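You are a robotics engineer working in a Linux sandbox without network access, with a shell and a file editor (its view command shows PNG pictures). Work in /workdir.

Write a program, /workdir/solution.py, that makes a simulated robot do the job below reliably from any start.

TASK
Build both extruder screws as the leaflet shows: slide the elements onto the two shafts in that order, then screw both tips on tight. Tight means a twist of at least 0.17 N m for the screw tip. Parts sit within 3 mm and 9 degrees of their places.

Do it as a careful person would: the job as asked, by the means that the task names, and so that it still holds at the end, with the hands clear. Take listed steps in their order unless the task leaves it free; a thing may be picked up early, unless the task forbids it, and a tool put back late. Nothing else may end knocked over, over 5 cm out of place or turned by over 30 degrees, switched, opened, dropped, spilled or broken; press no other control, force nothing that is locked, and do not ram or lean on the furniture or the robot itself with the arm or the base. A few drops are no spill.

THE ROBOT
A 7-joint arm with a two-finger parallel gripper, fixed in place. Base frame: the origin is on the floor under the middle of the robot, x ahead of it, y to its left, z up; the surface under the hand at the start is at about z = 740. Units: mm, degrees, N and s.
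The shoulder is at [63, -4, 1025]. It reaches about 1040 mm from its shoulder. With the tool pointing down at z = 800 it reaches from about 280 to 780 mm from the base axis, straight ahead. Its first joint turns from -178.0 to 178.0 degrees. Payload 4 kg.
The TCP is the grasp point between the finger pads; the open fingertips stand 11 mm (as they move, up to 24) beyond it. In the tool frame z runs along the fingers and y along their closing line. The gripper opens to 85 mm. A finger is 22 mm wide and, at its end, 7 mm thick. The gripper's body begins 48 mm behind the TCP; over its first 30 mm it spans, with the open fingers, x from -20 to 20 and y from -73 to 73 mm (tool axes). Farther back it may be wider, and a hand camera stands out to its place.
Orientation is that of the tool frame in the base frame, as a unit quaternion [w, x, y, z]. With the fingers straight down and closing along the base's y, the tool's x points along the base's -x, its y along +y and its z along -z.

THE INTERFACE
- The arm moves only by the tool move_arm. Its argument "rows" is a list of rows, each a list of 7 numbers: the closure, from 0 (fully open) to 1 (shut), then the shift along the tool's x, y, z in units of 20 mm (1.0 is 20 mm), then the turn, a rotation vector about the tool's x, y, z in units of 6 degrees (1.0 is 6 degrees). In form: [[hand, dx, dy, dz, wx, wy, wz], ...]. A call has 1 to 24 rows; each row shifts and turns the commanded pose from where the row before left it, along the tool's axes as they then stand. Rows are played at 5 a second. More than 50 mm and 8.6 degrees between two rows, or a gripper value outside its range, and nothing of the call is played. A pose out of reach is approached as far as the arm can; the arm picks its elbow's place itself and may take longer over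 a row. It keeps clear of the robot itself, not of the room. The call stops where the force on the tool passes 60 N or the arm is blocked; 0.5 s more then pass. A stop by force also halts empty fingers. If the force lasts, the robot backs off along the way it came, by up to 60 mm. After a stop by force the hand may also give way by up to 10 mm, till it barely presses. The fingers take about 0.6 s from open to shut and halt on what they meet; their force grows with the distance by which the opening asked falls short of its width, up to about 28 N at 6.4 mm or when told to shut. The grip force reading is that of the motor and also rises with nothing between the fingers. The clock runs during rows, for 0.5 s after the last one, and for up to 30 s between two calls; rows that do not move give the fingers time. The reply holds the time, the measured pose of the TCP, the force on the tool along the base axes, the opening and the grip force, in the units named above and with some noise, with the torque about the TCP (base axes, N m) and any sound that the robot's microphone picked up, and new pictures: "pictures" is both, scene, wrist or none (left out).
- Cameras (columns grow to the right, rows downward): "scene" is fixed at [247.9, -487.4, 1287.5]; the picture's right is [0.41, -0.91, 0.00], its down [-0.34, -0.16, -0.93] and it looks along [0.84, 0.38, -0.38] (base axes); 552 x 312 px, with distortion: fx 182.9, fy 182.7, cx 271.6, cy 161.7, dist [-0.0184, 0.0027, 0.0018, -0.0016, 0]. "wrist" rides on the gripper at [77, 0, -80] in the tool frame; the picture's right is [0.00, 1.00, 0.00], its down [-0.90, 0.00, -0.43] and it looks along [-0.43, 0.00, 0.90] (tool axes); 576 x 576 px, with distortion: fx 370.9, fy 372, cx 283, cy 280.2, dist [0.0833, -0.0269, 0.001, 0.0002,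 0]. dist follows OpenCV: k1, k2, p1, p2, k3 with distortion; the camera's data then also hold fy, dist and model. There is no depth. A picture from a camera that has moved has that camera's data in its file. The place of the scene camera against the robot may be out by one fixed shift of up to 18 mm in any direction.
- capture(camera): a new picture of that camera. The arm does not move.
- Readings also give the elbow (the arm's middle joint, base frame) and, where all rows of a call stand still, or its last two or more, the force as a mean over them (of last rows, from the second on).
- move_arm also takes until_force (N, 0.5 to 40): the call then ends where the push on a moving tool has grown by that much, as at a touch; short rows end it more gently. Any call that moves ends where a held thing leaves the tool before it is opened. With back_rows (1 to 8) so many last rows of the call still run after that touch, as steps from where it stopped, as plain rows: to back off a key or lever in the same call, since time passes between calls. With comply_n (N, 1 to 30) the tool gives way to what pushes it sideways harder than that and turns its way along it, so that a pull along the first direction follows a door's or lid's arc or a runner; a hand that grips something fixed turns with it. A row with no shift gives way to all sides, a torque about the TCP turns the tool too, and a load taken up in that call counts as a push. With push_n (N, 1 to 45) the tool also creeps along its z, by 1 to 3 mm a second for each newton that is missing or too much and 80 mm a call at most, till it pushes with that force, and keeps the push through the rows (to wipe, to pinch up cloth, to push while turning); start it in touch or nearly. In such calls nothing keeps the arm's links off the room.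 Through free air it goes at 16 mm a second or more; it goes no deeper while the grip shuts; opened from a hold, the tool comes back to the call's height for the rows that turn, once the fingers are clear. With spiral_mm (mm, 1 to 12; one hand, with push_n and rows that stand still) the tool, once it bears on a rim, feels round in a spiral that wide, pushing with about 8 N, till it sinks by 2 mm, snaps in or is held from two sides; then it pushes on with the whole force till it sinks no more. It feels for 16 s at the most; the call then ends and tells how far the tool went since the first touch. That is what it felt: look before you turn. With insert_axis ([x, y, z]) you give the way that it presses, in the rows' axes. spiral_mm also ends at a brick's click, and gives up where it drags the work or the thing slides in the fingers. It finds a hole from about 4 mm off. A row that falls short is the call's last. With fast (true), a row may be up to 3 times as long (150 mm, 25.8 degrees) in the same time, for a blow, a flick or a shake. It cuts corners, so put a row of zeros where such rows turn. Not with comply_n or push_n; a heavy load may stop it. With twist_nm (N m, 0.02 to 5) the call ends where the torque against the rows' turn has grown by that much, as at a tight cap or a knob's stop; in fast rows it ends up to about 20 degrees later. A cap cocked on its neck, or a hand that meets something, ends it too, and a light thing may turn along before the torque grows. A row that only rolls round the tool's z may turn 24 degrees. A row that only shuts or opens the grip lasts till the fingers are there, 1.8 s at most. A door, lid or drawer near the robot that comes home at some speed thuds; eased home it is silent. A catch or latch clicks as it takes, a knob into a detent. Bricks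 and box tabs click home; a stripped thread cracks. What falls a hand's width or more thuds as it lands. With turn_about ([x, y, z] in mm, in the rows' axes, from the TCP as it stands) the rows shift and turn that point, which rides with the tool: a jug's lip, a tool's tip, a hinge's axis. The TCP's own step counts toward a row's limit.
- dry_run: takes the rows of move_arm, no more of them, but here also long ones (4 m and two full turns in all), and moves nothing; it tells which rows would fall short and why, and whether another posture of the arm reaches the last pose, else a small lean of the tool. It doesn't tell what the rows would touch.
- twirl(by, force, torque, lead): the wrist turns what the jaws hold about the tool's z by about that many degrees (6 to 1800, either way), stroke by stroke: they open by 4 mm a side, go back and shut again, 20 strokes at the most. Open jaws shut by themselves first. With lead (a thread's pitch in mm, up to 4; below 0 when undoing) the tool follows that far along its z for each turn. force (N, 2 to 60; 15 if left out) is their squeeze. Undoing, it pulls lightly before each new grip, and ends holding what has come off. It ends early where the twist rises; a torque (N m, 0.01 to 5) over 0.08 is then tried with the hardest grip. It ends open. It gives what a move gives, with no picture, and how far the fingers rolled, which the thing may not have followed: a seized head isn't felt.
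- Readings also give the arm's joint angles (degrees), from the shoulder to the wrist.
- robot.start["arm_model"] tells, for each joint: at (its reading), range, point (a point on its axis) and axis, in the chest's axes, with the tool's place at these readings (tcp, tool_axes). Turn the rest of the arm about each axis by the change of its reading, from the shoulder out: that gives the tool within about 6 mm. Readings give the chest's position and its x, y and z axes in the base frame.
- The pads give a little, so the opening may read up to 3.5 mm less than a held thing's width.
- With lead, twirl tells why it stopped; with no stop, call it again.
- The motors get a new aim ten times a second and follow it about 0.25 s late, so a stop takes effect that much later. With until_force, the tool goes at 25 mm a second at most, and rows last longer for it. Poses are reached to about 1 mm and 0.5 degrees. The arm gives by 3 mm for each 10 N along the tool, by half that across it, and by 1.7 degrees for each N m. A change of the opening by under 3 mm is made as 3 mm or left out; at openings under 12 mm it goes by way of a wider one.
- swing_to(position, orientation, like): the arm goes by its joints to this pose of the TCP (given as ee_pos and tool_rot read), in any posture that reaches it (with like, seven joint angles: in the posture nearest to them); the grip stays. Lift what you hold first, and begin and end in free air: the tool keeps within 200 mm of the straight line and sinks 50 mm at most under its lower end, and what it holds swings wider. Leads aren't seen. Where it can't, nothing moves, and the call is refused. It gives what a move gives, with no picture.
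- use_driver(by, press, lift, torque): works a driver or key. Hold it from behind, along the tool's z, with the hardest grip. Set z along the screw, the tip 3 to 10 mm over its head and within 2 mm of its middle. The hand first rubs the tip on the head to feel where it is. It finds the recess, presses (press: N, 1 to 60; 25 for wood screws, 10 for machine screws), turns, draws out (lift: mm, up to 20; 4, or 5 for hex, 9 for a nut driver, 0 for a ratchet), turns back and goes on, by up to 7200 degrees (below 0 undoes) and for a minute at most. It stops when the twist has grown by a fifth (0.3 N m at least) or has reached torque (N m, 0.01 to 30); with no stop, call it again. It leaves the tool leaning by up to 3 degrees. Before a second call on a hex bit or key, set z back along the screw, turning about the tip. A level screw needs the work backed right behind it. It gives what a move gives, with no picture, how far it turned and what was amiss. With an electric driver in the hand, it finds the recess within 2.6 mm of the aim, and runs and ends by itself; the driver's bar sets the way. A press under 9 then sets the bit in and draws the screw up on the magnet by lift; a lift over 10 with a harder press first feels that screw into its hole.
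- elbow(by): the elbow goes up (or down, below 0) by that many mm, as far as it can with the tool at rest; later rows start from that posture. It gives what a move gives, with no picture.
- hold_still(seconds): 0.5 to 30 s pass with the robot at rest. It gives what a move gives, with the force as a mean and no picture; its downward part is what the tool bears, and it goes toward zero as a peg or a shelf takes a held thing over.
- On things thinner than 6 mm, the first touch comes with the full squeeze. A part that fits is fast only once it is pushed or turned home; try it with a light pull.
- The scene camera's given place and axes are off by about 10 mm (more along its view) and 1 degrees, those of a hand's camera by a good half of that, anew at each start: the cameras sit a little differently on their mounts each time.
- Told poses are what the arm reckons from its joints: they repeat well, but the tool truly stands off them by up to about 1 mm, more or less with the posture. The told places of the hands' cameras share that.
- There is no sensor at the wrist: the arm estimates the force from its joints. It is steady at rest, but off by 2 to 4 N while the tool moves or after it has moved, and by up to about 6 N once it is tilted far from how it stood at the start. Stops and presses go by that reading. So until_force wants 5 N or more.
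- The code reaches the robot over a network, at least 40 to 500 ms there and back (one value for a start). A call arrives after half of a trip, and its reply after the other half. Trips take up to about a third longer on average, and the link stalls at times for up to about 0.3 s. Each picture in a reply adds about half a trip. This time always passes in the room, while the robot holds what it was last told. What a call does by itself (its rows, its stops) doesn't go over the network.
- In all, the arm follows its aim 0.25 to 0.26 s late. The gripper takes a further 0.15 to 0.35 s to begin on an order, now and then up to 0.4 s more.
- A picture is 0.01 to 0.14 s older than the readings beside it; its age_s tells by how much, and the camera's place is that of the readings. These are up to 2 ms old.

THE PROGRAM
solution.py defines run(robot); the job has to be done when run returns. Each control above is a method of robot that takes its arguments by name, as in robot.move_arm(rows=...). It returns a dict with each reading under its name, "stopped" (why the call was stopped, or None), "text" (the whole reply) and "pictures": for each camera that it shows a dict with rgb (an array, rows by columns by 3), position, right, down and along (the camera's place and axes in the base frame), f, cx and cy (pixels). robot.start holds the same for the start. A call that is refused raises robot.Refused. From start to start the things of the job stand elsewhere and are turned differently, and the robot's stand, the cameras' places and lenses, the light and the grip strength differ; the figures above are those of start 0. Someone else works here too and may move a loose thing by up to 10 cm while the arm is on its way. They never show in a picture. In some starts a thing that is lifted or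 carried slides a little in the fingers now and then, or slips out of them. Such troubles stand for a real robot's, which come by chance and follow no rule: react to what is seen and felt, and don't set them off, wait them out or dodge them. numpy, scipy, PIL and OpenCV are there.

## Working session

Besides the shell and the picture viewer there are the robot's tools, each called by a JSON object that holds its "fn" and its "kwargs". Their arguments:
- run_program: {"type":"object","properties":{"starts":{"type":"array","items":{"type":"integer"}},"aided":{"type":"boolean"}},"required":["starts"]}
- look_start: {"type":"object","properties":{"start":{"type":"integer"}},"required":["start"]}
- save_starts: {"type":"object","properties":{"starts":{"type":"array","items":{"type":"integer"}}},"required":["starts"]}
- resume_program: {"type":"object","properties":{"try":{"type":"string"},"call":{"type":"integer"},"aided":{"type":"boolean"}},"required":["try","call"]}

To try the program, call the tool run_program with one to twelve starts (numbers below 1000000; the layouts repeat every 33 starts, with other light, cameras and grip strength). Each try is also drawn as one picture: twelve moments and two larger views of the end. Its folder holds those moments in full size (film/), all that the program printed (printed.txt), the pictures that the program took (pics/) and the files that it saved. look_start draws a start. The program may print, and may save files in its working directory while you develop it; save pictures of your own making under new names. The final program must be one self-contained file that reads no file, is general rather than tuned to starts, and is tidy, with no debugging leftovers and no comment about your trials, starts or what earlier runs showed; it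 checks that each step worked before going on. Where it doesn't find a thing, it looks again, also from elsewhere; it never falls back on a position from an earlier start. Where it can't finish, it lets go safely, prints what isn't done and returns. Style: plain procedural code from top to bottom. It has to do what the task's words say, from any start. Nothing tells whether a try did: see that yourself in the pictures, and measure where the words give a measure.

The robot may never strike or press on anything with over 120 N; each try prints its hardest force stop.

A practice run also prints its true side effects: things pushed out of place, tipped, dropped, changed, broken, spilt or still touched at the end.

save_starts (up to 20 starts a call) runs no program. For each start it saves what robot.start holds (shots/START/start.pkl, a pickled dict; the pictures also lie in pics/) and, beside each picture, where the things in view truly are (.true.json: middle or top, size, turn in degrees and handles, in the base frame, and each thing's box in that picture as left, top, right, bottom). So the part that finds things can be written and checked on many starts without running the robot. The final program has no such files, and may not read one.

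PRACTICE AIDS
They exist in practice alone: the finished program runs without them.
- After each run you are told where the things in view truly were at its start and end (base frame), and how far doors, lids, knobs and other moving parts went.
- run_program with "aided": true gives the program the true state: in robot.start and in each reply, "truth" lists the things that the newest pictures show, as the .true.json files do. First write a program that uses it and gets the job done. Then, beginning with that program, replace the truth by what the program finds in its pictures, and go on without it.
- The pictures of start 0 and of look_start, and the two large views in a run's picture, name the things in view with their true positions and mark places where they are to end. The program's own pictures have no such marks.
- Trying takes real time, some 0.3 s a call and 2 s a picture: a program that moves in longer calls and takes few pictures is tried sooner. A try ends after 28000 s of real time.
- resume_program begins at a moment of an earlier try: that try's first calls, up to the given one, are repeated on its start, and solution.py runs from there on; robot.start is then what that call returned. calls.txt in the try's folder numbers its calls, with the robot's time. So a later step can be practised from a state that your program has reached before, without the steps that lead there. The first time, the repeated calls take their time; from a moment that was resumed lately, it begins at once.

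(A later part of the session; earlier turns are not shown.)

View /workdir/v.png

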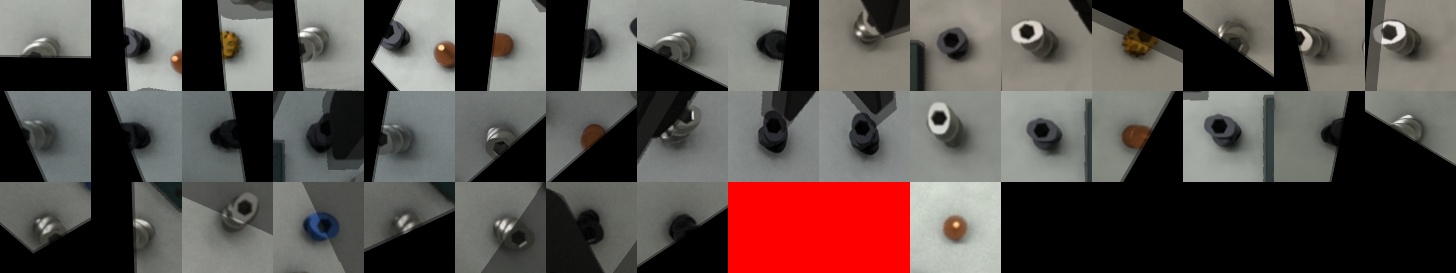

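```bash
cd /workdir; ls src dev runs; wc -l src/*.py; cat src/a_head.py src/b_geo.py src/c_cam.py src/d_move.py
```

```text
dev:
cal2.pkl
e_survey.py
e_survey2.py
geo.py
ld.py
lib0.py
lib1.py
mont.py
pp.sh
stands.pkl
sv.pkl
t1.py
t10.py
t11.py
t12.py
t13.py
t2.py
t3.py
t4.py
t5.py
t6.py
t7.py
t8.py
t9.py
tail_log.py

runs:
003_start2
004_start2
005_start2
006_start2
007_start2
008_start2
009_start2
010_start2
011_start2
012_start2
013_start2
014_start0
014_start23
014_start32
015_start21
015_start23
015_start32
016_start15
016_start2
017_start10
017_start17
017_start20
017_start23
017_start26
017_start32
017_start4
017_start9

src:
a_head.py
b_geo.py
c_cam.py
d_move.py
e_stand.py
f_parts.py
g_fit.py
h_plan.py
   33 src/a_head.py
   44 src/b_geo.py
   91 src/c_cam.py
   74 src/d_move.py
   96 src/e_stand.py
  142 src/f_parts.py
   45 src/g_fit.py
   96 src/h_plan.py
  621 total
"""Builds the two extruder screws: threads the elements onto the shafts, then screws the tips on."""
from types import SimpleNamespace

import cv2
import numpy as np
from scipy.optimize import least_squares
from scipy.spatial.transform import Rotation

# The job, as the leaflet shows it: every step is done on both shafts.
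ORDER = ["conveying", "kneading", "reverse", "conveying", "mixing", "kneading", "conveying"]
HEIGHT = {"conveying": 26.0, "kneading": 20.0, "reverse": 14.0, "mixing": 16.0, "tip": 28.0}
RADIUS = {"conveying": 14.5, "kneading": 14.5, "reverse": 14.5, "mixing": 14.5, "tip": 12.0}
BORE, BORE_MOUTH = 6.3, 7.2

# The stand. Its own axes run away from the robot and along the plate to the left.
TABLE_Z, PLATE_Z, SEAT_Z, SHAFT_TOP_Z = 740.0, 756.0, 776.0, 934.0
PLATE_HALF = np.array([45.0, 95.0])
PLATE_SCREWS = np.array([[-33.0, -83.0], [-33.0, 83.0], [33.0, -83.0], [33.0, 83.0]])
SHAFTS = np.array([[0.0, 45.0], [0.0, -45.0]])
LEAFLET_HALF = 210.0

# The robot.
SHOULDER = np.array([60.0, 0.0, 1025.0])
UPPER_ARM, FOREARM, WRIST_TO_TCP = 420.8, 314.4, 309.5
FULL_OPENING = 85.0
TRAVEL_Z = 985.0
TILTS = {35.0: 0.0, 28.0: 0.6, 43.0: 0.6, 21.0: 2.0, 52.0: 2.0, 12.0: 4.0, 0.0: 5.0}


class Trouble(Exception):
    """A step that could not be done."""


# ---------------------------------------------------------------- geometry

def wrap(angle, period=360.0):
    return (angle + period / 2) % period - period / 2


def direction(angle):
    """Level unit vector(s) at that many degrees from the base's x."""
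    a = np.radians(angle)
    return np.stack([np.cos(a), np.sin(a)], -1)


def azimuth(point):
    return np.degrees(np.arctan2(point[1] - SHOULDER[1], point[0] - SHOULDER[0]))


def at_height(xy, z):
    xy = np.asarray(xy, float)
    return np.concatenate([xy[..., :2], np.broadcast_to(z, xy.shape[:-1])[..., None]], -1)


def from_frame(frame, uv):
    """Base x, y of points given in a level frame (x, y, heading)."""
    uv = np.asarray(uv, float)
    return frame[:2] + uv[..., :1] * direction(frame[2]) + uv[..., 1:2] * direction(frame[2] + 90)


def into_frame(frame, xy):
    d = np.asarray(xy, float)[..., :2] - frame[:2]
    return np.stack([d @ direction(frame[2]), d @ direction(frame[2] + 90)], -1)


def tool_axes(heading, tilt):
    """The tool's axes with its camera side toward heading and the fingers swung that way by tilt."""
    c, s = direction(heading)
    ct, st = direction(tilt)
    return np.array([[c * ct, s, c * st], [s * ct, -c, s * st], [st, 0.0, -ct]])


def measured_axes(reading):
    q = reading["tool_rot"]
    return Rotation.from_quat([q[1], q[2], q[3], q[0]]).as_matrix()


# ---------------------------------------------------------------- the hand's camera

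def make_view(picture, reading):
    """A picture with the camera's told place and the state of the hand."""
    u, _, vt = np.linalg.svd(np.array([picture["right"], picture["down"], picture["along"]]).T)
    return SimpleNamespace(
        rgb=np.asarray(picture["rgb"], np.float32), place=np.array(picture["position"], float), axes=u @ vt,
        focal=np.array([picture["f"], picture.get("fy", picture["f"])]),
        middle=np.array([picture["cx"], picture["cy"]]), dist=picture.get("dist", [0.0] * 5),
        tcp=np.array(reading["ee_pos"], float), tool=measured_axes(reading), width=reading["width"])


def take_view(w):
    return make_view(w.robot.capture(camera="wrist")["pictures"]["wrist"], w.reading)


def camera_pose(view, mount):
    """The camera's place and axes, corrected by how it sits on its mount (shift, then turn)."""
    turn = Rotation.from_rotvec(mount[3:], degrees=True).as_matrix()
    return view.place + view.axes @ mount[:3], view.axes @ turn


def project(view, mount, points):
    place, axes = camera_pose(view, mount)
    q = (points - place) @ axes
    depth = np.maximum(q[..., 2], 1.0)
    x, y = np.clip(q[..., 0] / depth, -1.3, 1.3), np.clip(q[..., 1] / depth, -1.3, 1.3)
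    k1, k2, p1, p2, k3 = view.dist
    r2 = x * x + y * y
    gain = 1 + r2 * (k1 + r2 * (k2 + r2 * k3))
    bent = [x * gain + 2 * p1 * x * y + p2 * (r2 + 2 * x * x), y * gain + p1 * (r2 + 2 * y * y) + 2 * p2 * x * y]
    return np.stack(bent, -1) * view.focal + view.middle


def sample(image, pixels):
    pixels = pixels.astype(np.float32)
    return cv2.remap(image, pixels[..., 0], pixels[..., 1], cv2.INTER_LINEAR)


def window(image, offset, size):
    """A square of the image about its middle plus an offset (rows, columns)."""
    middle = (np.array(image.shape) - 1) / 2 + offset
    return cv2.getRectSubPix(image, (size, size), (float(middle[1]), float(middle[0])))


def level_grid(middle, z, half, step):
    """Points of a level square; rows run along the base's x and columns along its y."""
    ticks = np.arange(-half, half + step / 2, step)
    return at_height(np.stack(np.meshgrid(middle[0] + ticks, middle[1] + ticks, indexing="ij"), -1), z)


def box_corners(xs, ys, zs):
    return np.array([[x, y, z] for x in xs for y in ys for z in zs], float)


def blot(mask, pixels):
    cv2.fillConvexPoly(mask, cv2.convexHull(np.round(pixels).astype(np.int32)), 0)


def fingertip_z(opening):
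    """How far the fingertips stand beyond the TCP."""
    return np.interp(opening, [0, 30, 50, 70, 85], [24.5, 24.0, 22.0, 17.0, 11.0])


def finger_boxes(opening):
    """The two fingers as boxes (x, y and z ranges) in the tool frame."""
    inner, tip = opening / 2, fingertip_z(opening)
    knuckle = np.interp(opening, [0, 47, 85], [62, 67, 74])
    one = [((-11, 11), (inner, inner + 7.5), (tip - 38, tip)),
           ((-8, 8), (inner + 7.5, inner + 14), (tip - 38, tip - 9)),
           ((-19.5, 19.5), (inner - 2, inner + 16), (tip - 60, tip - 38)),
           ((-13.5, 13.5), (inner + 16, inner + 35), (tip - 60, tip - 40)),
           ((-13.5, 13.5), (20, knuckle), (-90, tip - 60))]
    return one + [(xs, (-ys[1], -ys[0]), zs) for xs, ys, zs in one]


def open_sight(view, mount, margin=3):
    """Mask of the pixels that the robot's own hand does not hide."""
    mask = np.ones(view.rgb.shape[:2], np.float32)
    for box in finger_boxes(view.width) + [((-20, 20), (-40, 40), (-78, -46))]:
        blot(mask, project(view, mount, view.tcp + box_corners(*box) @ view.tool.T))
    return cv2.erode(mask, np.ones((2 * margin + 1,) * 2, np.uint8), borderValue=0)


def table_colour(view):
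    """The colour of the bench top, which fills most of the picture's upper half."""
    pixels = view.rgb[:view.rgb.shape[0] // 2:4, ::4].reshape(-1, 3)
    light = pixels.sum(1)
    return np.median(pixels[light > 0.6 * np.percentile(light, 85)], axis=0)


# ---------------------------------------------------------------- moving

def adopt_measured_pose(w):
    """Takes the measured pose as the commanded one, as the robot does after a stop."""
    w.place, w.axes = np.array(w.reading["ee_pos"], float), measured_axes(w.reading)
    heading = np.degrees(np.arctan2(w.axes[0, 1], -w.axes[1, 1]))
    rough = w.reading["joint angles"][6] + azimuth(w.place)
    w.heading = rough + wrap(heading - rough)
    w.tilt = np.degrees(np.arctan2(w.axes[2, 0], -w.axes[2, 2]))


def move(w, place, heading=None, tilt=None, step=45.0, settle=0, **options):
    """Moves the tool in a straight line. Tells whether it got there without a stop."""
    heading = w.heading if heading is None else heading
    tilt = w.tilt if tilt is None else tilt
    shift = np.asarray(place, float) - w.place
    turn = np.array([heading - w.heading, tilt - w.tilt])
    count = int(max(1, np.ceil(np.linalg.norm(shift) / step), np.ceil(np.linalg.norm(turn) / 7.5)))
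    rows, axes = [], w.axes
    for i in range(1, count + 1):
        following = tool_axes(*(np.array([w.heading, w.tilt]) + turn * i / count))
        spin = Rotation.from_matrix(axes.T @ following).as_rotvec(degrees=True)
        rows.append([w.closure, *(axes.T @ shift / count / 20).tolist(), *(spin / 6).tolist()])
        axes = following
    rows += [[w.closure, 0, 0, 0, 0, 0, 0]] * settle
    for first in range(0, len(rows), 24):
        w.reading = w.robot.move_arm(rows=rows[first:first + 24], **options)
        if w.reading["stopped"] or "out of reach" in w.reading["text"]:
            adopt_measured_pose(w)
            return False
    w.place, w.axes, w.heading, w.tilt = w.place + shift, axes, heading, tilt
    return True


def set_opening(w, opening):
    w.closure = float(1 - opening / FULL_OPENING)
    w.reading = w.robot.move_arm(rows=[[w.closure, 0, 0, 0, 0, 0, 0]] * 2)


def swing(w, place, heading, tilt):
    """Goes by the joints to a pose in free air, ending with the elbow up."""
    q = Rotation.from_matrix(tool_axes(heading, tilt)).as_quat()
    toward = azimuth(place - WRIST_TO_TCP * tool_axes(heading, tilt)[:, 2])
    w.reading = w.robot.swing_to(position=[float(v) for v in place], orientation=[float(q[i]) for i in (3, 0, 1, 2)],
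                                 like=[float(toward), 15, 0, 80, 0, 85 - float(tilt), float(heading - toward)])
    adopt_measured_pose(w)


def tcp_for_camera(w, camera_place, heading, tilt):
    return camera_place - tool_axes(heading, tilt) @ w.camera_in_tool


def look_from_above(w, target, heading=None, height=420.0, by_joints=False):
    """A view with a point of the bench in the middle of the part that the fingers leave free."""
    out = np.linalg.norm(target[:2] - SHOULDER[:2])
    camera = SHOULDER[:2] + direction(azimuth(target)) * np.clip(out, 470, 620)
    heading = azimuth(target) if heading is None else heading
    tilt = 9.5 + np.degrees(np.arctan2((target[:2] - camera) @ direction(heading), height))
    place = tcp_for_camera(w, at_height(camera, TABLE_Z + height), heading, tilt)
    if by_joints:
        swing(w, place, heading, tilt)
    move(w, place, heading, tilt, settle=2)
    return take_view(w)


def look_along(w, target, heading, tilt, above_axis, tcp_z):
    """A view with the target that many degrees above the camera's axis."""
    slant = np.radians(tilt - 25.5 + above_axis)
    place = tcp_for_camera(w, target, heading, tilt)
    place += np.r_[-np.tan(slant) * direction(heading), 1.0] * (tcp_z - place[2])
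    move(w, place, heading, tilt, settle=2)
    return take_view(w)
```

```bash
cd /workdir; cat src/e_stand.py src/f_parts.py
```

```text
# ---------------------------------------------------------------- the stand

def teal_mask(rgb, white):
    r, g, b = np.moveaxis(cv2.GaussianBlur(rgb, (0, 0), 1.0) / white + 0.02, -1, 0)
    return ((r < 0.86 * g) & (b > 0.85 * g) & (b < 1.25 * g) & (g > 0.12)).astype(np.uint8)


def spot_plate(w, view):
    """The level frame of the largest teal patch that could be the plate, and whether it is all in view."""
    place, axes = camera_pose(view, w.mount)
    grid = level_grid(place + axes[:, 2] * (PLATE_Z - place[2]) / axes[2, 2], PLATE_Z, 600, 2.0)
    teal = teal_mask(sample(view.rgb, project(view, w.mount, grid)), table_colour(view))
    teal = cv2.morphologyEx(teal, cv2.MORPH_OPEN, np.ones((3, 3), np.uint8))
    teal = cv2.morphologyEx(teal, cv2.MORPH_CLOSE, np.ones((15, 15), np.uint8))
    count, labels = cv2.connectedComponents(teal)
    patches = [grid[labels == i][:, :2] for i in range(1, count)]
    patches = [p for p in patches if 500 < len(p) < 7000]
    if not patches:
        return None, False
    nearest = min(patches, key=lambda p: np.linalg.norm(p.mean(0) - SHOULDER[:2]))
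    middle, size, angle = cv2.minAreaRect(nearest.astype(np.float32))
    heading = angle if size[0] < size[1] else angle + 90
    heading = azimuth(middle) + wrap(heading - azimuth(middle), 180)
    whole = np.all(np.abs(np.sort(size) - 2 * PLATE_HALF - 6) < 20)
    return np.array([*middle, heading]), whole


def peak(scores):
    """Row, column (to a fraction of a cell) and value of the highest score; None if it lies on the border."""
    i, j = np.unravel_index(np.argmax(scores), scores.shape)
    if not (0 < i < scores.shape[0] - 1 and 0 < j < scores.shape[1] - 1):
        return None
    fraction = [(a - c) / (2 * (a + c - 2 * b) - 1e-9) for a, b, c in (scores[i - 1:i + 2, j], scores[i, j - 1:j + 2])]
    return np.array([i, j]) + fraction, scores[i, j]


def find_plate_screws(w, view, reach):
    """Pixels of the plate's corner screws that show within reach (mm) of where they are expected."""
    step, found = 0.4, {}
    rim = np.linalg.norm(level_grid((0, 0), 0, 6.0, step), axis=-1)
    template = np.clip(4.5 - rim, 0, 1).astype(np.float32)
    sight = open_sight(view, w.mount)
    for index, screw in enumerate(from_frame(w.stand, PLATE_SCREWS)):
        grid = level_grid(screw, PLATE_Z + 1, 6.0 + reach, step)
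        pixels = project(view, w.mount, grid)
        patch = sample(view.rgb, pixels)
        redness = (patch[..., 0] - patch[..., 1]) / (patch.sum(-1) + 10)
        best = peak(cv2.matchTemplate(redness, template, cv2.TM_CCOEFF_NORMED))
        if best is not None and best[1] > 0.75 and sample(sight, pixels).min() > 0.5:
            found[index] = project(view, w.mount, at_height(screw + best[0] * step - reach, PLATE_Z + 1))
    return found


def fingertip_corners(view):
    """The outer corners of the two fingertips on the camera's side, in the tool frame."""
    return np.array([[11.0, side * (view.width / 2 + 7.0), fingertip_z(view.width)] for side in (-1, 1)])


def find_fingertips(w, views, reach):
    """Pixels of the fingertips' corners, which stay put while the bench passes behind them."""
    view, step, found = views[-1], 0.2, []
    shade = np.percentile([v.rgb.sum(-1) for v in views], 60, axis=0).astype(np.float32)
    ticks = np.arange(-reach - 5, reach + 5 + step / 2, step)
    outward, beyond = np.meshgrid(ticks, ticks, indexing="ij")
    for corner in fingertip_corners(view):
        def pixels(a, b):
            offset = np.stack([0 * a, np.sign(corner[1]) * a, b], -1)
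            return project(view, w.mount, view.tcp + (corner + offset) @ view.tool.T)
        patch = cv2.GaussianBlur(sample(shade, pixels(outward, beyond)), (0, 0), 1.5)
        side_edge, end_edge = np.gradient(patch)
        side_edge = cv2.filter2D(side_edge, -1, np.r_[np.ones(22), np.zeros(29)][None])
        end_edge = cv2.filter2D(end_edge, -1, np.r_[np.ones(22), np.zeros(29)][:, None])
        best = peak(np.sqrt(np.maximum(side_edge, 0) * np.maximum(end_edge, 0))[25:-25, 25:-25])
        if best is None:
            return None
        found.append(pixels(*(best[0] * step - reach)))
    return np.array(found)


def fit_stand(w, views, reach):
    """Fits the stand's place and the camera's seat on its mount to the plate's screws in all views."""
    sightings = [(view, find_plate_screws(w, view, reach)) for view in views]
    sightings = [(view, list(found), np.array(list(found.values()))) for view, found in sightings if len(found) > 1]
    if not sightings:
        return 0

    def misfit(x):
        screws = at_height(from_frame(x[6:9], PLATE_SCREWS), PLATE_Z + 1 + x[9])
        errors = [(project(view, x[:6], screws[which]) - pixels).ravel() for view, which, pixels in sightings]
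        return np.concatenate(errors + [x[:3] / 12, x[3:6] / 1.5, x[9:] / 2])

    fit = least_squares(misfit, np.r_[w.mount, w.stand, 0.0], loss="soft_l1", f_scale=0.7)
    w.mount, w.stand, w.rise = fit.x[:6], fit.x[6:9], fit.x[9]
    return int(np.sum(np.abs(fit.fun[:-7]).reshape(-1, 2).max(1) < 2))


# ---------------------------------------------------------------- the leaflet and the loose parts

def find_leaflet(w, views):
    """The level frame at the middle of the leaflet's foot, behind the stand; None if none shows."""
    us, vs = np.arange(100.0, 400.0), np.arange(-380.0, 381.0, 4.0)
    best = (0.0, None)
    shades = [np.log(v.rgb.sum(-1) + 10) for v in views]
    sights = [bench_sight(w, v) for v in views]
    for turn in np.arange(-12.0, 12.1, 1.0):
        frame = w.stand + [0, 0, turn]
        points = at_height(from_frame(frame, np.stack(np.meshgrid(us, vs, indexing="ij"), -1)), TABLE_Z)
        total, weight = 0.0, 0.01
        for view, shade, sight in zip(views, shades, sights):
            pixels = project(view, w.mount, points)
            seen = cv2.erode(sample(sight, pixels), np.ones((9, 1), np.uint8))
            total = total + seen * np.gradient(cv2.GaussianBlur(sample(shade, pixels), (3, 5), 1.0), axis=0)
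            weight = weight + seen
        edge = np.clip(np.abs(total / weight) / 0.02, 0, 1)
        line = cv2.blur(edge, (int(2 * LEAFLET_HALF / 4), 1), borderType=cv2.BORDER_CONSTANT)
        rows = np.flatnonzero(line.max(1) > 0.7)
        if len(rows):
            row = rows[0] + np.argmax(line[rows[0]:rows[0] + 4].max(1))
            foot = np.array([*from_frame(frame, [us[row], vs[np.argmax(line[row])]]), frame[2]])
            score = line[row].max() + (us[-1] - into_frame(w.stand, foot)[0]) / 100
            best = max(best, (score, foot), key=lambda pair: pair[0])
    return best[1]


def column_outline(middle, radius, low, high):
    ring = middle + radius * direction(np.arange(0, 360, 30))
    return np.vstack([at_height(ring, low), at_height(ring, high)])


def bench_sight(w, view):
    """Mask of the pixels that neither the hand, the stand nor the leaflet fills."""
    mask = open_sight(view, w.mount)
    plate = box_corners(*[(-half - 1, half + 1) for half in PLATE_HALF], (TABLE_Z, PLATE_Z))
    solids = [at_height(from_frame(w.stand, plate[:, :2]), plate[:, 2])]
    for shaft, top in zip(from_frame(w.stand, SHAFTS), w.stack_top):
        solids += [column_outline(shaft, 19, PLATE_Z, top), column_outline(shaft, 10, top, SHAFT_TOP_Z + 2)]
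    if w.leaflet is not None:
        sheet = np.array([[u, v * (LEAFLET_HALF + 6), z] for u, z in ((-4, TABLE_Z), (185, 1006)) for v in (-1, 1)])
        solids.append(at_height(from_frame(w.leaflet, sheet[:, :2]), sheet[:, 2]))
    for solid in solids:
        blot(mask, outline_in_view(view, w.mount, solid))
    return mask


def outline_in_view(view, mount, corners):
    """Pixels whose hull covers the part of a convex solid that lies in the camera's field."""
    share = np.linspace(0, 1, 25)[:, None, None, None]
    points = (corners[:, None] * share + corners[None] * (1 - share)).reshape(-1, 3)
    place, axes = camera_pose(view, mount)
    q = (points - place) @ axes
    inside = np.abs(q[:, :2]).max(1) < 1.3 * q[:, 2]
    return project(view, mount, points[inside]) if inside.any() else np.full((1, 2), -9.0)


def disc(inner, outer, step):
    rim = np.linalg.norm(level_grid((0, 0), 0, outer, step), axis=-1)
    kernel = ((rim >= inner) & (rim <= outer)).astype(np.float32)
    return kernel / kernel.sum()


def colour_masks(relative):
    """Which pixels have each kind's colour; relative holds colours as multiples of the bench's."""
    r, g, b = np.moveaxis(relative, -1, 0) + 0.03
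    warm = r > 1.3 * b
    return {"reverse": b > 1.5 * r, "mixing": warm & (g > 0.67 * r), "tip": (r > 1.6 * b) & (g <= 0.67 * r),
            "kneading": ~warm & (b < 1.5 * r) & (r > 0.8 * g) & (g < 0.5)}


def identify(w, view, sight, xy, ground):
    """Kind and middle of the part that lies near xy; ground is the bench's colour there."""
    step = 0.75
    grid = level_grid(xy, TABLE_Z + 10, 27, step)
    pixels = project(view, w.mount, grid)
    relative = cv2.GaussianBlur(sample(view.rgb, pixels), (0, 0), 1.0) / ground
    seen = sample(sight, pixels) > 0.99
    near = seen & (np.linalg.norm(grid[..., :2] - xy, axis=-1) < 22)
    masks = {kind: mask & near for kind, mask in colour_masks(relative).items()}
    area = {kind: mask.sum() * step ** 2 for kind, mask in masks.items()}
    kind = max(("reverse", "mixing", "tip"), key=area.get)
    if area[kind] < 110:
        body = near & (np.linalg.norm(grid[..., :2] - xy, axis=-1) < 14)
        kind = "kneading" if area["kneading"] > 330 and np.percentile(relative[body, 1], 60) < 0.52 else "conveying"
    if kind == "conveying":
        grid = level_grid(xy, TABLE_Z + HEIGHT[kind], 24, step)
        shade = np.log(sample(view.rgb, project(view, w.mount, grid)).sum(-1) + 20)
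        quarters = np.array_split(direction(np.arange(0, 360, 15)), 4)
        rims = [np.mean([window(shade, 9 * d / step, 33) for d in quarter], axis=0) for quarter in quarters]
        hole = window(cv2.filter2D(shade, -1, disc(0, 6, step)), np.zeros(2), 33)
        best = peak(np.min(rims, axis=0) + np.mean(rims, axis=0) - 2 * hole)
        return kind, xy + (best[0] - 16) * step if best else xy
    count, labels, stats, _ = cv2.connectedComponentsWithStats(masks[kind].astype(np.uint8))
    points = grid[labels == 1 + np.argmax(stats[1:, cv2.CC_STAT_AREA])][:, :2]
    hull = cv2.moments(cv2.convexHull((points - xy).astype(np.float32)))
    middle = xy + np.array([hull["m10"], hull["m01"]]) / max(hull["m00"], 1)
    place, _ = camera_pose(view, w.mount)
    return kind, middle + (place[:2] - middle) * (min(HEIGHT[kind], 20) / 2 - 10) / (place[2] - TABLE_Z - 10)


def spot_parts(w, view):
    """The parts that a view shows on the bench, and a test for places where it shows bare bench."""
    step, level = 1.5, TABLE_Z + 13
    place, _ = camera_pose(view, w.mount)
    height, sight, white = place[2] - level, bench_sight(w, view), table_colour(view)
    grid = level_grid(place, level, step * round(0.9 * height / step), step)
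    pixels = project(view, w.mount, grid)
    seen = sample(sight, pixels) > 0.99
    rgb = sample(cv2.GaussianBlur(view.rgb, (0, 0), max(0.6, 220 / height)), pixels)
    filled = np.where(seen[..., None], rgb, white)
    ground = cv2.resize(cv2.medianBlur(filled[::2, ::2].astype(np.uint8), 27), rgb.shape[1::-1]).astype(np.float32) + 1
    tint, relative = np.log(ground / white), np.log((rgb + 2) / ground)
    bench = (np.ptp(tint, axis=-1) < 0.15) & (tint.mean(-1) > -0.7)
    slope = np.hypot(*np.gradient(np.log(rgb.mean(-1) + 8))) / step
    busy = (slope > 0.035) | (np.abs(relative.mean(-1)) > 0.33) | (np.ptp(relative, axis=-1) > 0.25) | ~bench
    busy = cv2.morphologyEx((busy & seen).astype(np.float32), cv2.MORPH_CLOSE, (disc(0, 3, step) > 0).astype(np.uint8))

    def share(inner, outer):
        kernel = disc(inner, outer, step)
        visible = cv2.filter2D(seen.astype(np.float32), -1, kernel, borderType=cv2.BORDER_CONSTANT)
        return cv2.filter2D(busy * seen, -1, kernel, borderType=cv2.BORDER_CONSTANT) / (visible + 1e-3), visible

    (core, core_seen), (body, body_seen), (around, around_seen) = share(0, 10.5), share(0, 18), share(25.5, 33)
    score = core * core_seen + body * body_seen - around
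    tops = (score == cv2.dilate(score, np.ones((21, 21), np.uint8))) & (core > 0.75) & (body > 0.42) & (around < 0.3)
    parts = []
    for i, j in zip(*np.nonzero(tops & bench & (body_seen > 0.8) & (around_seen > 0.5))):
        slant = np.linalg.norm(grid[i, j, :2] - place[:2]) / height
        if slant < 0.8 and all(np.linalg.norm(grid[i, j, :2] - p.xy) > 22 for p in parts):
            kind, xy = identify(w, view, sight, grid[i, j, :2], ground[i, j])
            doubt = height / 400 + 2 * slant + 25 * (1 - body_seen[i, j])
            parts.append(SimpleNamespace(kind=kind, xy=xy, doubt=doubt))

    def is_bare(xy):
        i, j = np.round((xy - grid[0, 0, :2]) / step).astype(int)
        return 0 <= min(i, j) and max(i, j) < len(grid) and core_seen[i, j] > 0.8 and core[i, j] < 0.3

    return parts, is_bare
```

```bash
cd /workdir; cat src/g_fit.py src/h_plan.py; cat dev/ld.py dev/tail_log.py dev/e_survey2.py
```

```text
# ---------------------------------------------------------------- measuring one part

def edge_maps(w, view, grid, step):
    """How fast each colour's logarithm changes along a grid's rows and columns, per mm."""
    pixel = np.linalg.norm(grid.mean((0, 1)) - view.place) / view.focal[0]
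    rgb = cv2.GaussianBlur(sample(view.rgb, project(view, w.mount, grid)), (0, 0), max(0.5 * pixel, 0.25) / step)
    slopes = np.array(np.gradient(np.log(rgb + 8), axis=(0, 1)), np.float32) / step
    return slopes * max(1.0, pixel / 0.45)


def across(slopes, angle, length, step):
    """Strength of straight edges of a given length that face in one direction."""
    normal = direction(angle)
    offsets = level_grid((0, 0), 0, step * np.ceil(length / 2 / step + 1), step)[..., :2]
    kernel = np.maximum(1 - np.abs(offsets @ normal) / step, 0) * (np.abs(offsets @ direction(angle + 90)) < length / 2)
    mean = cv2.filter2D((normal[0] * slopes[0] + normal[1] * slopes[1]).astype(np.float32), -1, kernel / kernel.sum())
    return np.sqrt(np.mean(mean ** 2, axis=-1))


def fit_bore(w, view, xy, z, reach):
    """Middle, facing (modulo 60 degrees) and distinctness of the six-sided bore in a level top face near xy."""
    place, _ = camera_pose(view, w.mount)
    step = 0.25 if place[2] - z < 220 else 0.5
    size = 2 * int(reach / step) + 1
    slopes = edge_maps(w, view, level_grid(xy, z, step * round((reach + 12) / step), step), step)
    angles = np.arange(0.0, 180.0, 3.0)
    edges = [across(slopes, angle, 6.5, step) for angle in angles]
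    level = 0.04 + 2 * np.median(edges)
    sunk = (place[:2] - xy) / (place[2] - z)
    scores = np.zeros((20, size, size))
    for k, (angle, edge) in enumerate(zip(angles, edges)):
        edge = edge / (edge + level)
        for normal in direction([angle, angle + 180]):
            scores[k % 20] += window(edge, BORE_MOUTH * normal / step, size) / 9
            scores[k % 20] += window(edge, (BORE * normal + sunk) / step, size) / 18
    k = int(np.argmax(scores.max((1, 2))))
    best = peak(scores[k])
    if best is None:
        return np.array(xy), 0.0, 0.0
    i, j = np.round(best[0]).astype(int)
    around = scores[:, i, j]
    wave = np.sum(around * np.exp(2j * np.pi * np.arange(20) / 20))
    return xy + (best[0] - size // 2) * step, np.degrees(np.angle(wave)) / 6, float(np.ptp(around))


# ---------------------------------------------------------------- choosing how to hold the hand

def box_surface(box, spacing):
    ticks = [np.linspace(low, high, int(np.ceil((high - low) / spacing)) + 1) for low, high in box]
    points = np.stack(np.meshgrid(*ticks, indexing="ij"), -1).reshape(-1, 3)
    return points[np.any(np.isclose(points[:, :, None], np.array(box, float)), axis=(1, 2))]


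def finger_points(opening):
    return np.vstack([box_surface(box, 4 if box[2][1] > 0 else 8) for box in finger_boxes(opening)])


def body_points():
    """The gripper's body, the camera and the wrist, in the tool frame."""
    boxes = [((-21, 21), (-40, 40), (-80, -48)), ((-55, -30), (-20, 20), (-127, -78)),
             ((30, 100), (-20, 20), (-122, -78)), ((30, 82), (-46, 46), (-168, -132))]
    ring = 39 * direction(np.arange(0, 360, 15))
    return np.vstack([box_surface(box, 9) for box in boxes] + [at_height(ring, z) for z in np.arange(-80, -330, -10.0)])


def gap(beside, above):
    """Distance to an upright solid, from the distances beside it and above it."""
    return np.where((beside > 0) & (above > 0), np.hypot(beside, above), np.maximum(beside, above))


def shaft_columns(w, which=(0, 1)):
    shafts = from_frame(w.stand, SHAFTS)
    return [(shafts[i], radius, top) for i in which
            for radius, top in ((17.5, SEAT_Z), (14.5, w.stack_top[i]), (7.0, SHAFT_TOP_Z))]


def clearance(w, points, columns):
    """Least distance of each set of points from the columns, the plate, the leaflet and the back of the bench."""
    x, y, z = np.moveaxis(points.astype(np.float32), -1, 0)
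    u, v = np.moveaxis(np.abs(into_frame(w.stand, points)) - PLATE_HALF, -1, 0)
    least = gap(gap(u, v), z - PLATE_Z)
    u, v = np.moveaxis(into_frame(w.leaflet, points), -1, 0)
    least = np.minimum(least, gap(np.abs(v) - LEAFLET_HALF, 0.57 * (z - TABLE_Z) - 0.82 * u) - 3)
    least = np.minimum(least, np.minimum(gap(100 - u, z - 890), 180 - u))
    for xy, radius, top in columns:
        least = np.minimum(least, gap(np.hypot(x - xy[0], y - xy[1]) - radius, z - top))
    return least.min(-1)


def reach_cost(place, fingers):
    """0 where the arm takes that TCP place and finger direction with ease, inf where it cannot."""
    wrist = place - WRIST_TO_TCP * fingers - SHOULDER
    out, span = np.hypot(wrist[..., 0], wrist[..., 1]), np.linalg.norm(wrist, axis=-1)
    rise = np.arctan2(wrist[..., 2], out)
    upper = rise + np.arccos(np.clip((UPPER_ARM ** 2 + span ** 2 - FOREARM ** 2) / (2 * UPPER_ARM * span), -1, 1))
    fore = rise - np.arccos(np.clip((FOREARM ** 2 + span ** 2 - UPPER_ARM ** 2) / (2 * FOREARM * span), -1, 1))
    along = np.sum(wrist[..., :2] * fingers[..., :2], -1) / out
    bend = np.degrees(np.arctan2(along * np.sin(fore) - fingers[..., 2] * np.cos(fore),
                                 along * np.cos(fore) + fingers[..., 2] * np.sin(fore)))
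    cost = np.maximum(span - 690, 0) / 15 + np.maximum(15 - bend, 0) / 12 + np.maximum(np.degrees(upper) - 78, 0) / 6
    return np.where((span < 728) & (span > 275) & (bend < 112) & (upper < np.radians(87)), cost, np.inf)


def grasp_offset(heading, tilt, back=0.0):
    """From the foot of a part's axis to the TCP that grasps it, with the fingertips just off the bench."""
    cos, sin = direction(tilt)
    return at_height(-(12 * sin + back) * direction(heading), 2 + 24 * cos + 11 * abs(sin))


def pose_costs(xy, foot_z, headings, tilt, back):
    """TCP places, tool axes and reach costs for a part with its foot at one place, for many headings."""
    axes = np.array([tool_axes(h, tilt) for h in headings])
    places = at_height(xy, foot_z) + grasp_offset(headings, tilt, back)
    cost = reach_cost(places, axes[:, :, 2]) + reach_cost(at_height(places, TRAVEL_Z), axes[:, :, 2])
    return places, axes, cost + ((headings - azimuth(xy)) / 75) ** 4 / 3


def tightness(room, ample):
    return np.where(room > 0.5, 12 * (np.maximum(ample - room, 0) / ample) ** 2, np.inf)


def grasp_options(w, part):
    """Every clear and reachable way to grasp an upright part, with its cost."""
    headings = azimuth(part.xy) + np.arange(-135.0, 136.0, 5.0)
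    others = [(p.xy, RADIUS[p.kind] + 1, TABLE_Z + 29) for p in w.parts
              if p is not part and np.linalg.norm(p.xy - part.xy) < 130]
    opening, options = 2 * RADIUS[part.kind] + 13, []
    fingers, body = finger_points(opening), body_points()
    for tilt, tilt_cost in TILTS.items():
        for back in (0.0, 4.0) if tilt > 20 else (0.0,):
            places, axes, cost = pose_costs(part.xy, TABLE_Z, headings, tilt, back)
            ok = np.isfinite(cost)
            if ok.any():
                rooms = [clearance(w, places[ok, None] + points @ axes[ok].transpose(0, 2, 1), others + shaft_columns(w))
                         for points in (fingers, body)]
                costs = cost[ok] + tightness(rooms[0], 9) + tightness(rooms[1] - 2, 14) + tilt_cost + back / 4
                options += [SimpleNamespace(heading=h, tilt=tilt, back=back, opening=opening, cost=c, room=min(a, b))
                            for h, c, a, b in zip(headings[ok], costs, *rooms) if np.isfinite(c)]
    return options


import pickle,glob,sys,json,os
sys.path.insert(0,'/workdir/dev'); from mont import mont
import numpy as np
np.set_printoptions(suppress=True,linewidth=200)
def source(): return ''.join(open(f).read() for f in sorted(glob.glob('/workdir/src/[a-z]_*.py')))
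exec(source())
def load(run,only=None):
    files=sorted(glob.glob(f'{run}/pics/*_wrist.png'),key=lambda f:int(os.path.basename(f).split('_')[0]))[1:]
    if os.path.exists(f'{run}/log.pkl'):
        L=pickle.load(open(f'{run}/log.pkl','rb')); out=[]
        files=files[-len(L):] if len(files)>len(L) else files
        for i,(d,f) in enumerate(zip(L,files)):
            v=SimpleNamespace(**d); v.file=f; v.index=i
            if only is None or only(v): v.rgb=cv2.imread(f)[...,::-1].astype(np.float32); out.append(v)
        return out
    s=int(run.split('start')[1]); d=pickle.load(open(f'/workdir/shots/{s}/start.pkl','rb')); v0=make_view(d['pictures']['wrist'],d)
    out=[]
    for f in files:
        j=json.load(open(f[:-3]+'json')); j['rgb']=cv2.imread(f)[...,::-1]
        v=make_view(j,d); v.tool=v.axes@v0.axes.T@v0.tool; v.tcp=v.place-v.tool@((v0.place-v0.tcp)@v0.tool); v.truth=None; out.append(v)
    return out
def bgr(a,g=1): return (255*np.clip(a[...,::-1]/255,0,1)**g).astype(np.uint8).copy()
import pickle
LOG=[]
class Spy:
    def __init__(s,robot): s.r=robot; s.start=robot.start; s.Refused=robot.Refused; s.truth=robot.start.get('truth'); s.n=0
    def __getattr__(s,name):
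        f=getattr(s.r,name)
        def g(**kw):
            r=f(**kw); s.n+=1
            if r.get('truth') is not None and (name=='capture'): s.truth=r['truth']
            if name!='capture':
                ex=[l for l in r['text'].split('\n') if l.split(':')[0] not in ('time','ee_pos','tool_rot','ft_force','ft_torque','width','gripper_force','joint angles','elbow','chest position','chest axes',"joints allow a turn about the tool's z of",'mean force')]
                TR.write('%d %s t%s %s F%s T%s w%s g%s j%s %s %s %s\n'%(s.n,name,r.get('time'),r.get('ee_pos'),r.get('ft_force'),r.get('ft_torque'),r.get('width'),r.get('gripper_force'),np.round(r.get('joint angles',[0])).astype(int).tolist(),{k:v for k,v in kw.items() if k not in('rows','position','orientation','like')} or '',r.get('stopped') or '',ex or '')); TR.flush()
            return r
        return g
_take_view=take_view
def take_view(w):
    import sys
    v=_take_view(w); d=dict(vars(v)); d['rgb']=d['rgb'].astype(np.uint8)
    f=sys._getframe(1); tag=[]
    while f and len(tag)<3: tag.append(f.f_code.co_name); f=f.f_back
    d.update(tag=tag,truth=w.robot.truth,n=w.robot.n,mount=np.array(w.mount),stand=getattr(w,'stand',None),joints=w.reading['joint angles'])
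    TR.write('%d VIEW %d %s\n'%(w.robot.n,len(LOG),tag))
    LOG.append(d); v.index=len(LOG)-1; return v
def save_log():
    for d in LOG: d['rgb']=None
    pickle.dump(LOG,open('log.pkl','wb'))
def run(robot):
    global TR
    TR=open('trace.txt','w')
    w=SimpleNamespace(robot=Spy(robot),reading=robot.start,mount=np.zeros(6),closure=0.)
    adopt_measured_pose(w)
    v=make_view(robot.start['pictures']['wrist'],robot.start)
    w.camera_in_tool=(v.place-v.tcp)@v.tool
    w.stand,_=spot_plate(w,v)
    views=[look_from_above(w,w.stand[:2],by_joints=True)]
    w.stand,whole=spot_plate(w,views[0])
    for uv in [(-140,0),(-140,260),(130,260),(130,0),(130,-260),(-140,-260)]:
        views.append(look_from_above(w,from_frame(w.stand,uv)))
    for dh,t,ab in [(-80,25,10),(-40,0,15),(0,10,-5),(40,0,15),(80,25,10)]:
        views.append(look_along(w,at_height(w.stand[:2],PLATE_Z),w.stand[2]+dh,t,ab,975))
    n=[fit_stand(w,views[:1],12),fit_stand(w,views,12),fit_stand(w,views,4),fit_stand(w,views,3)]
    set_opening(w,0)
    TR.write('%s %s %s %.1f\n'%(n,np.round(w.stand,2),np.round(w.mount,2),w.rise)); TR.close()
    save_log()
```

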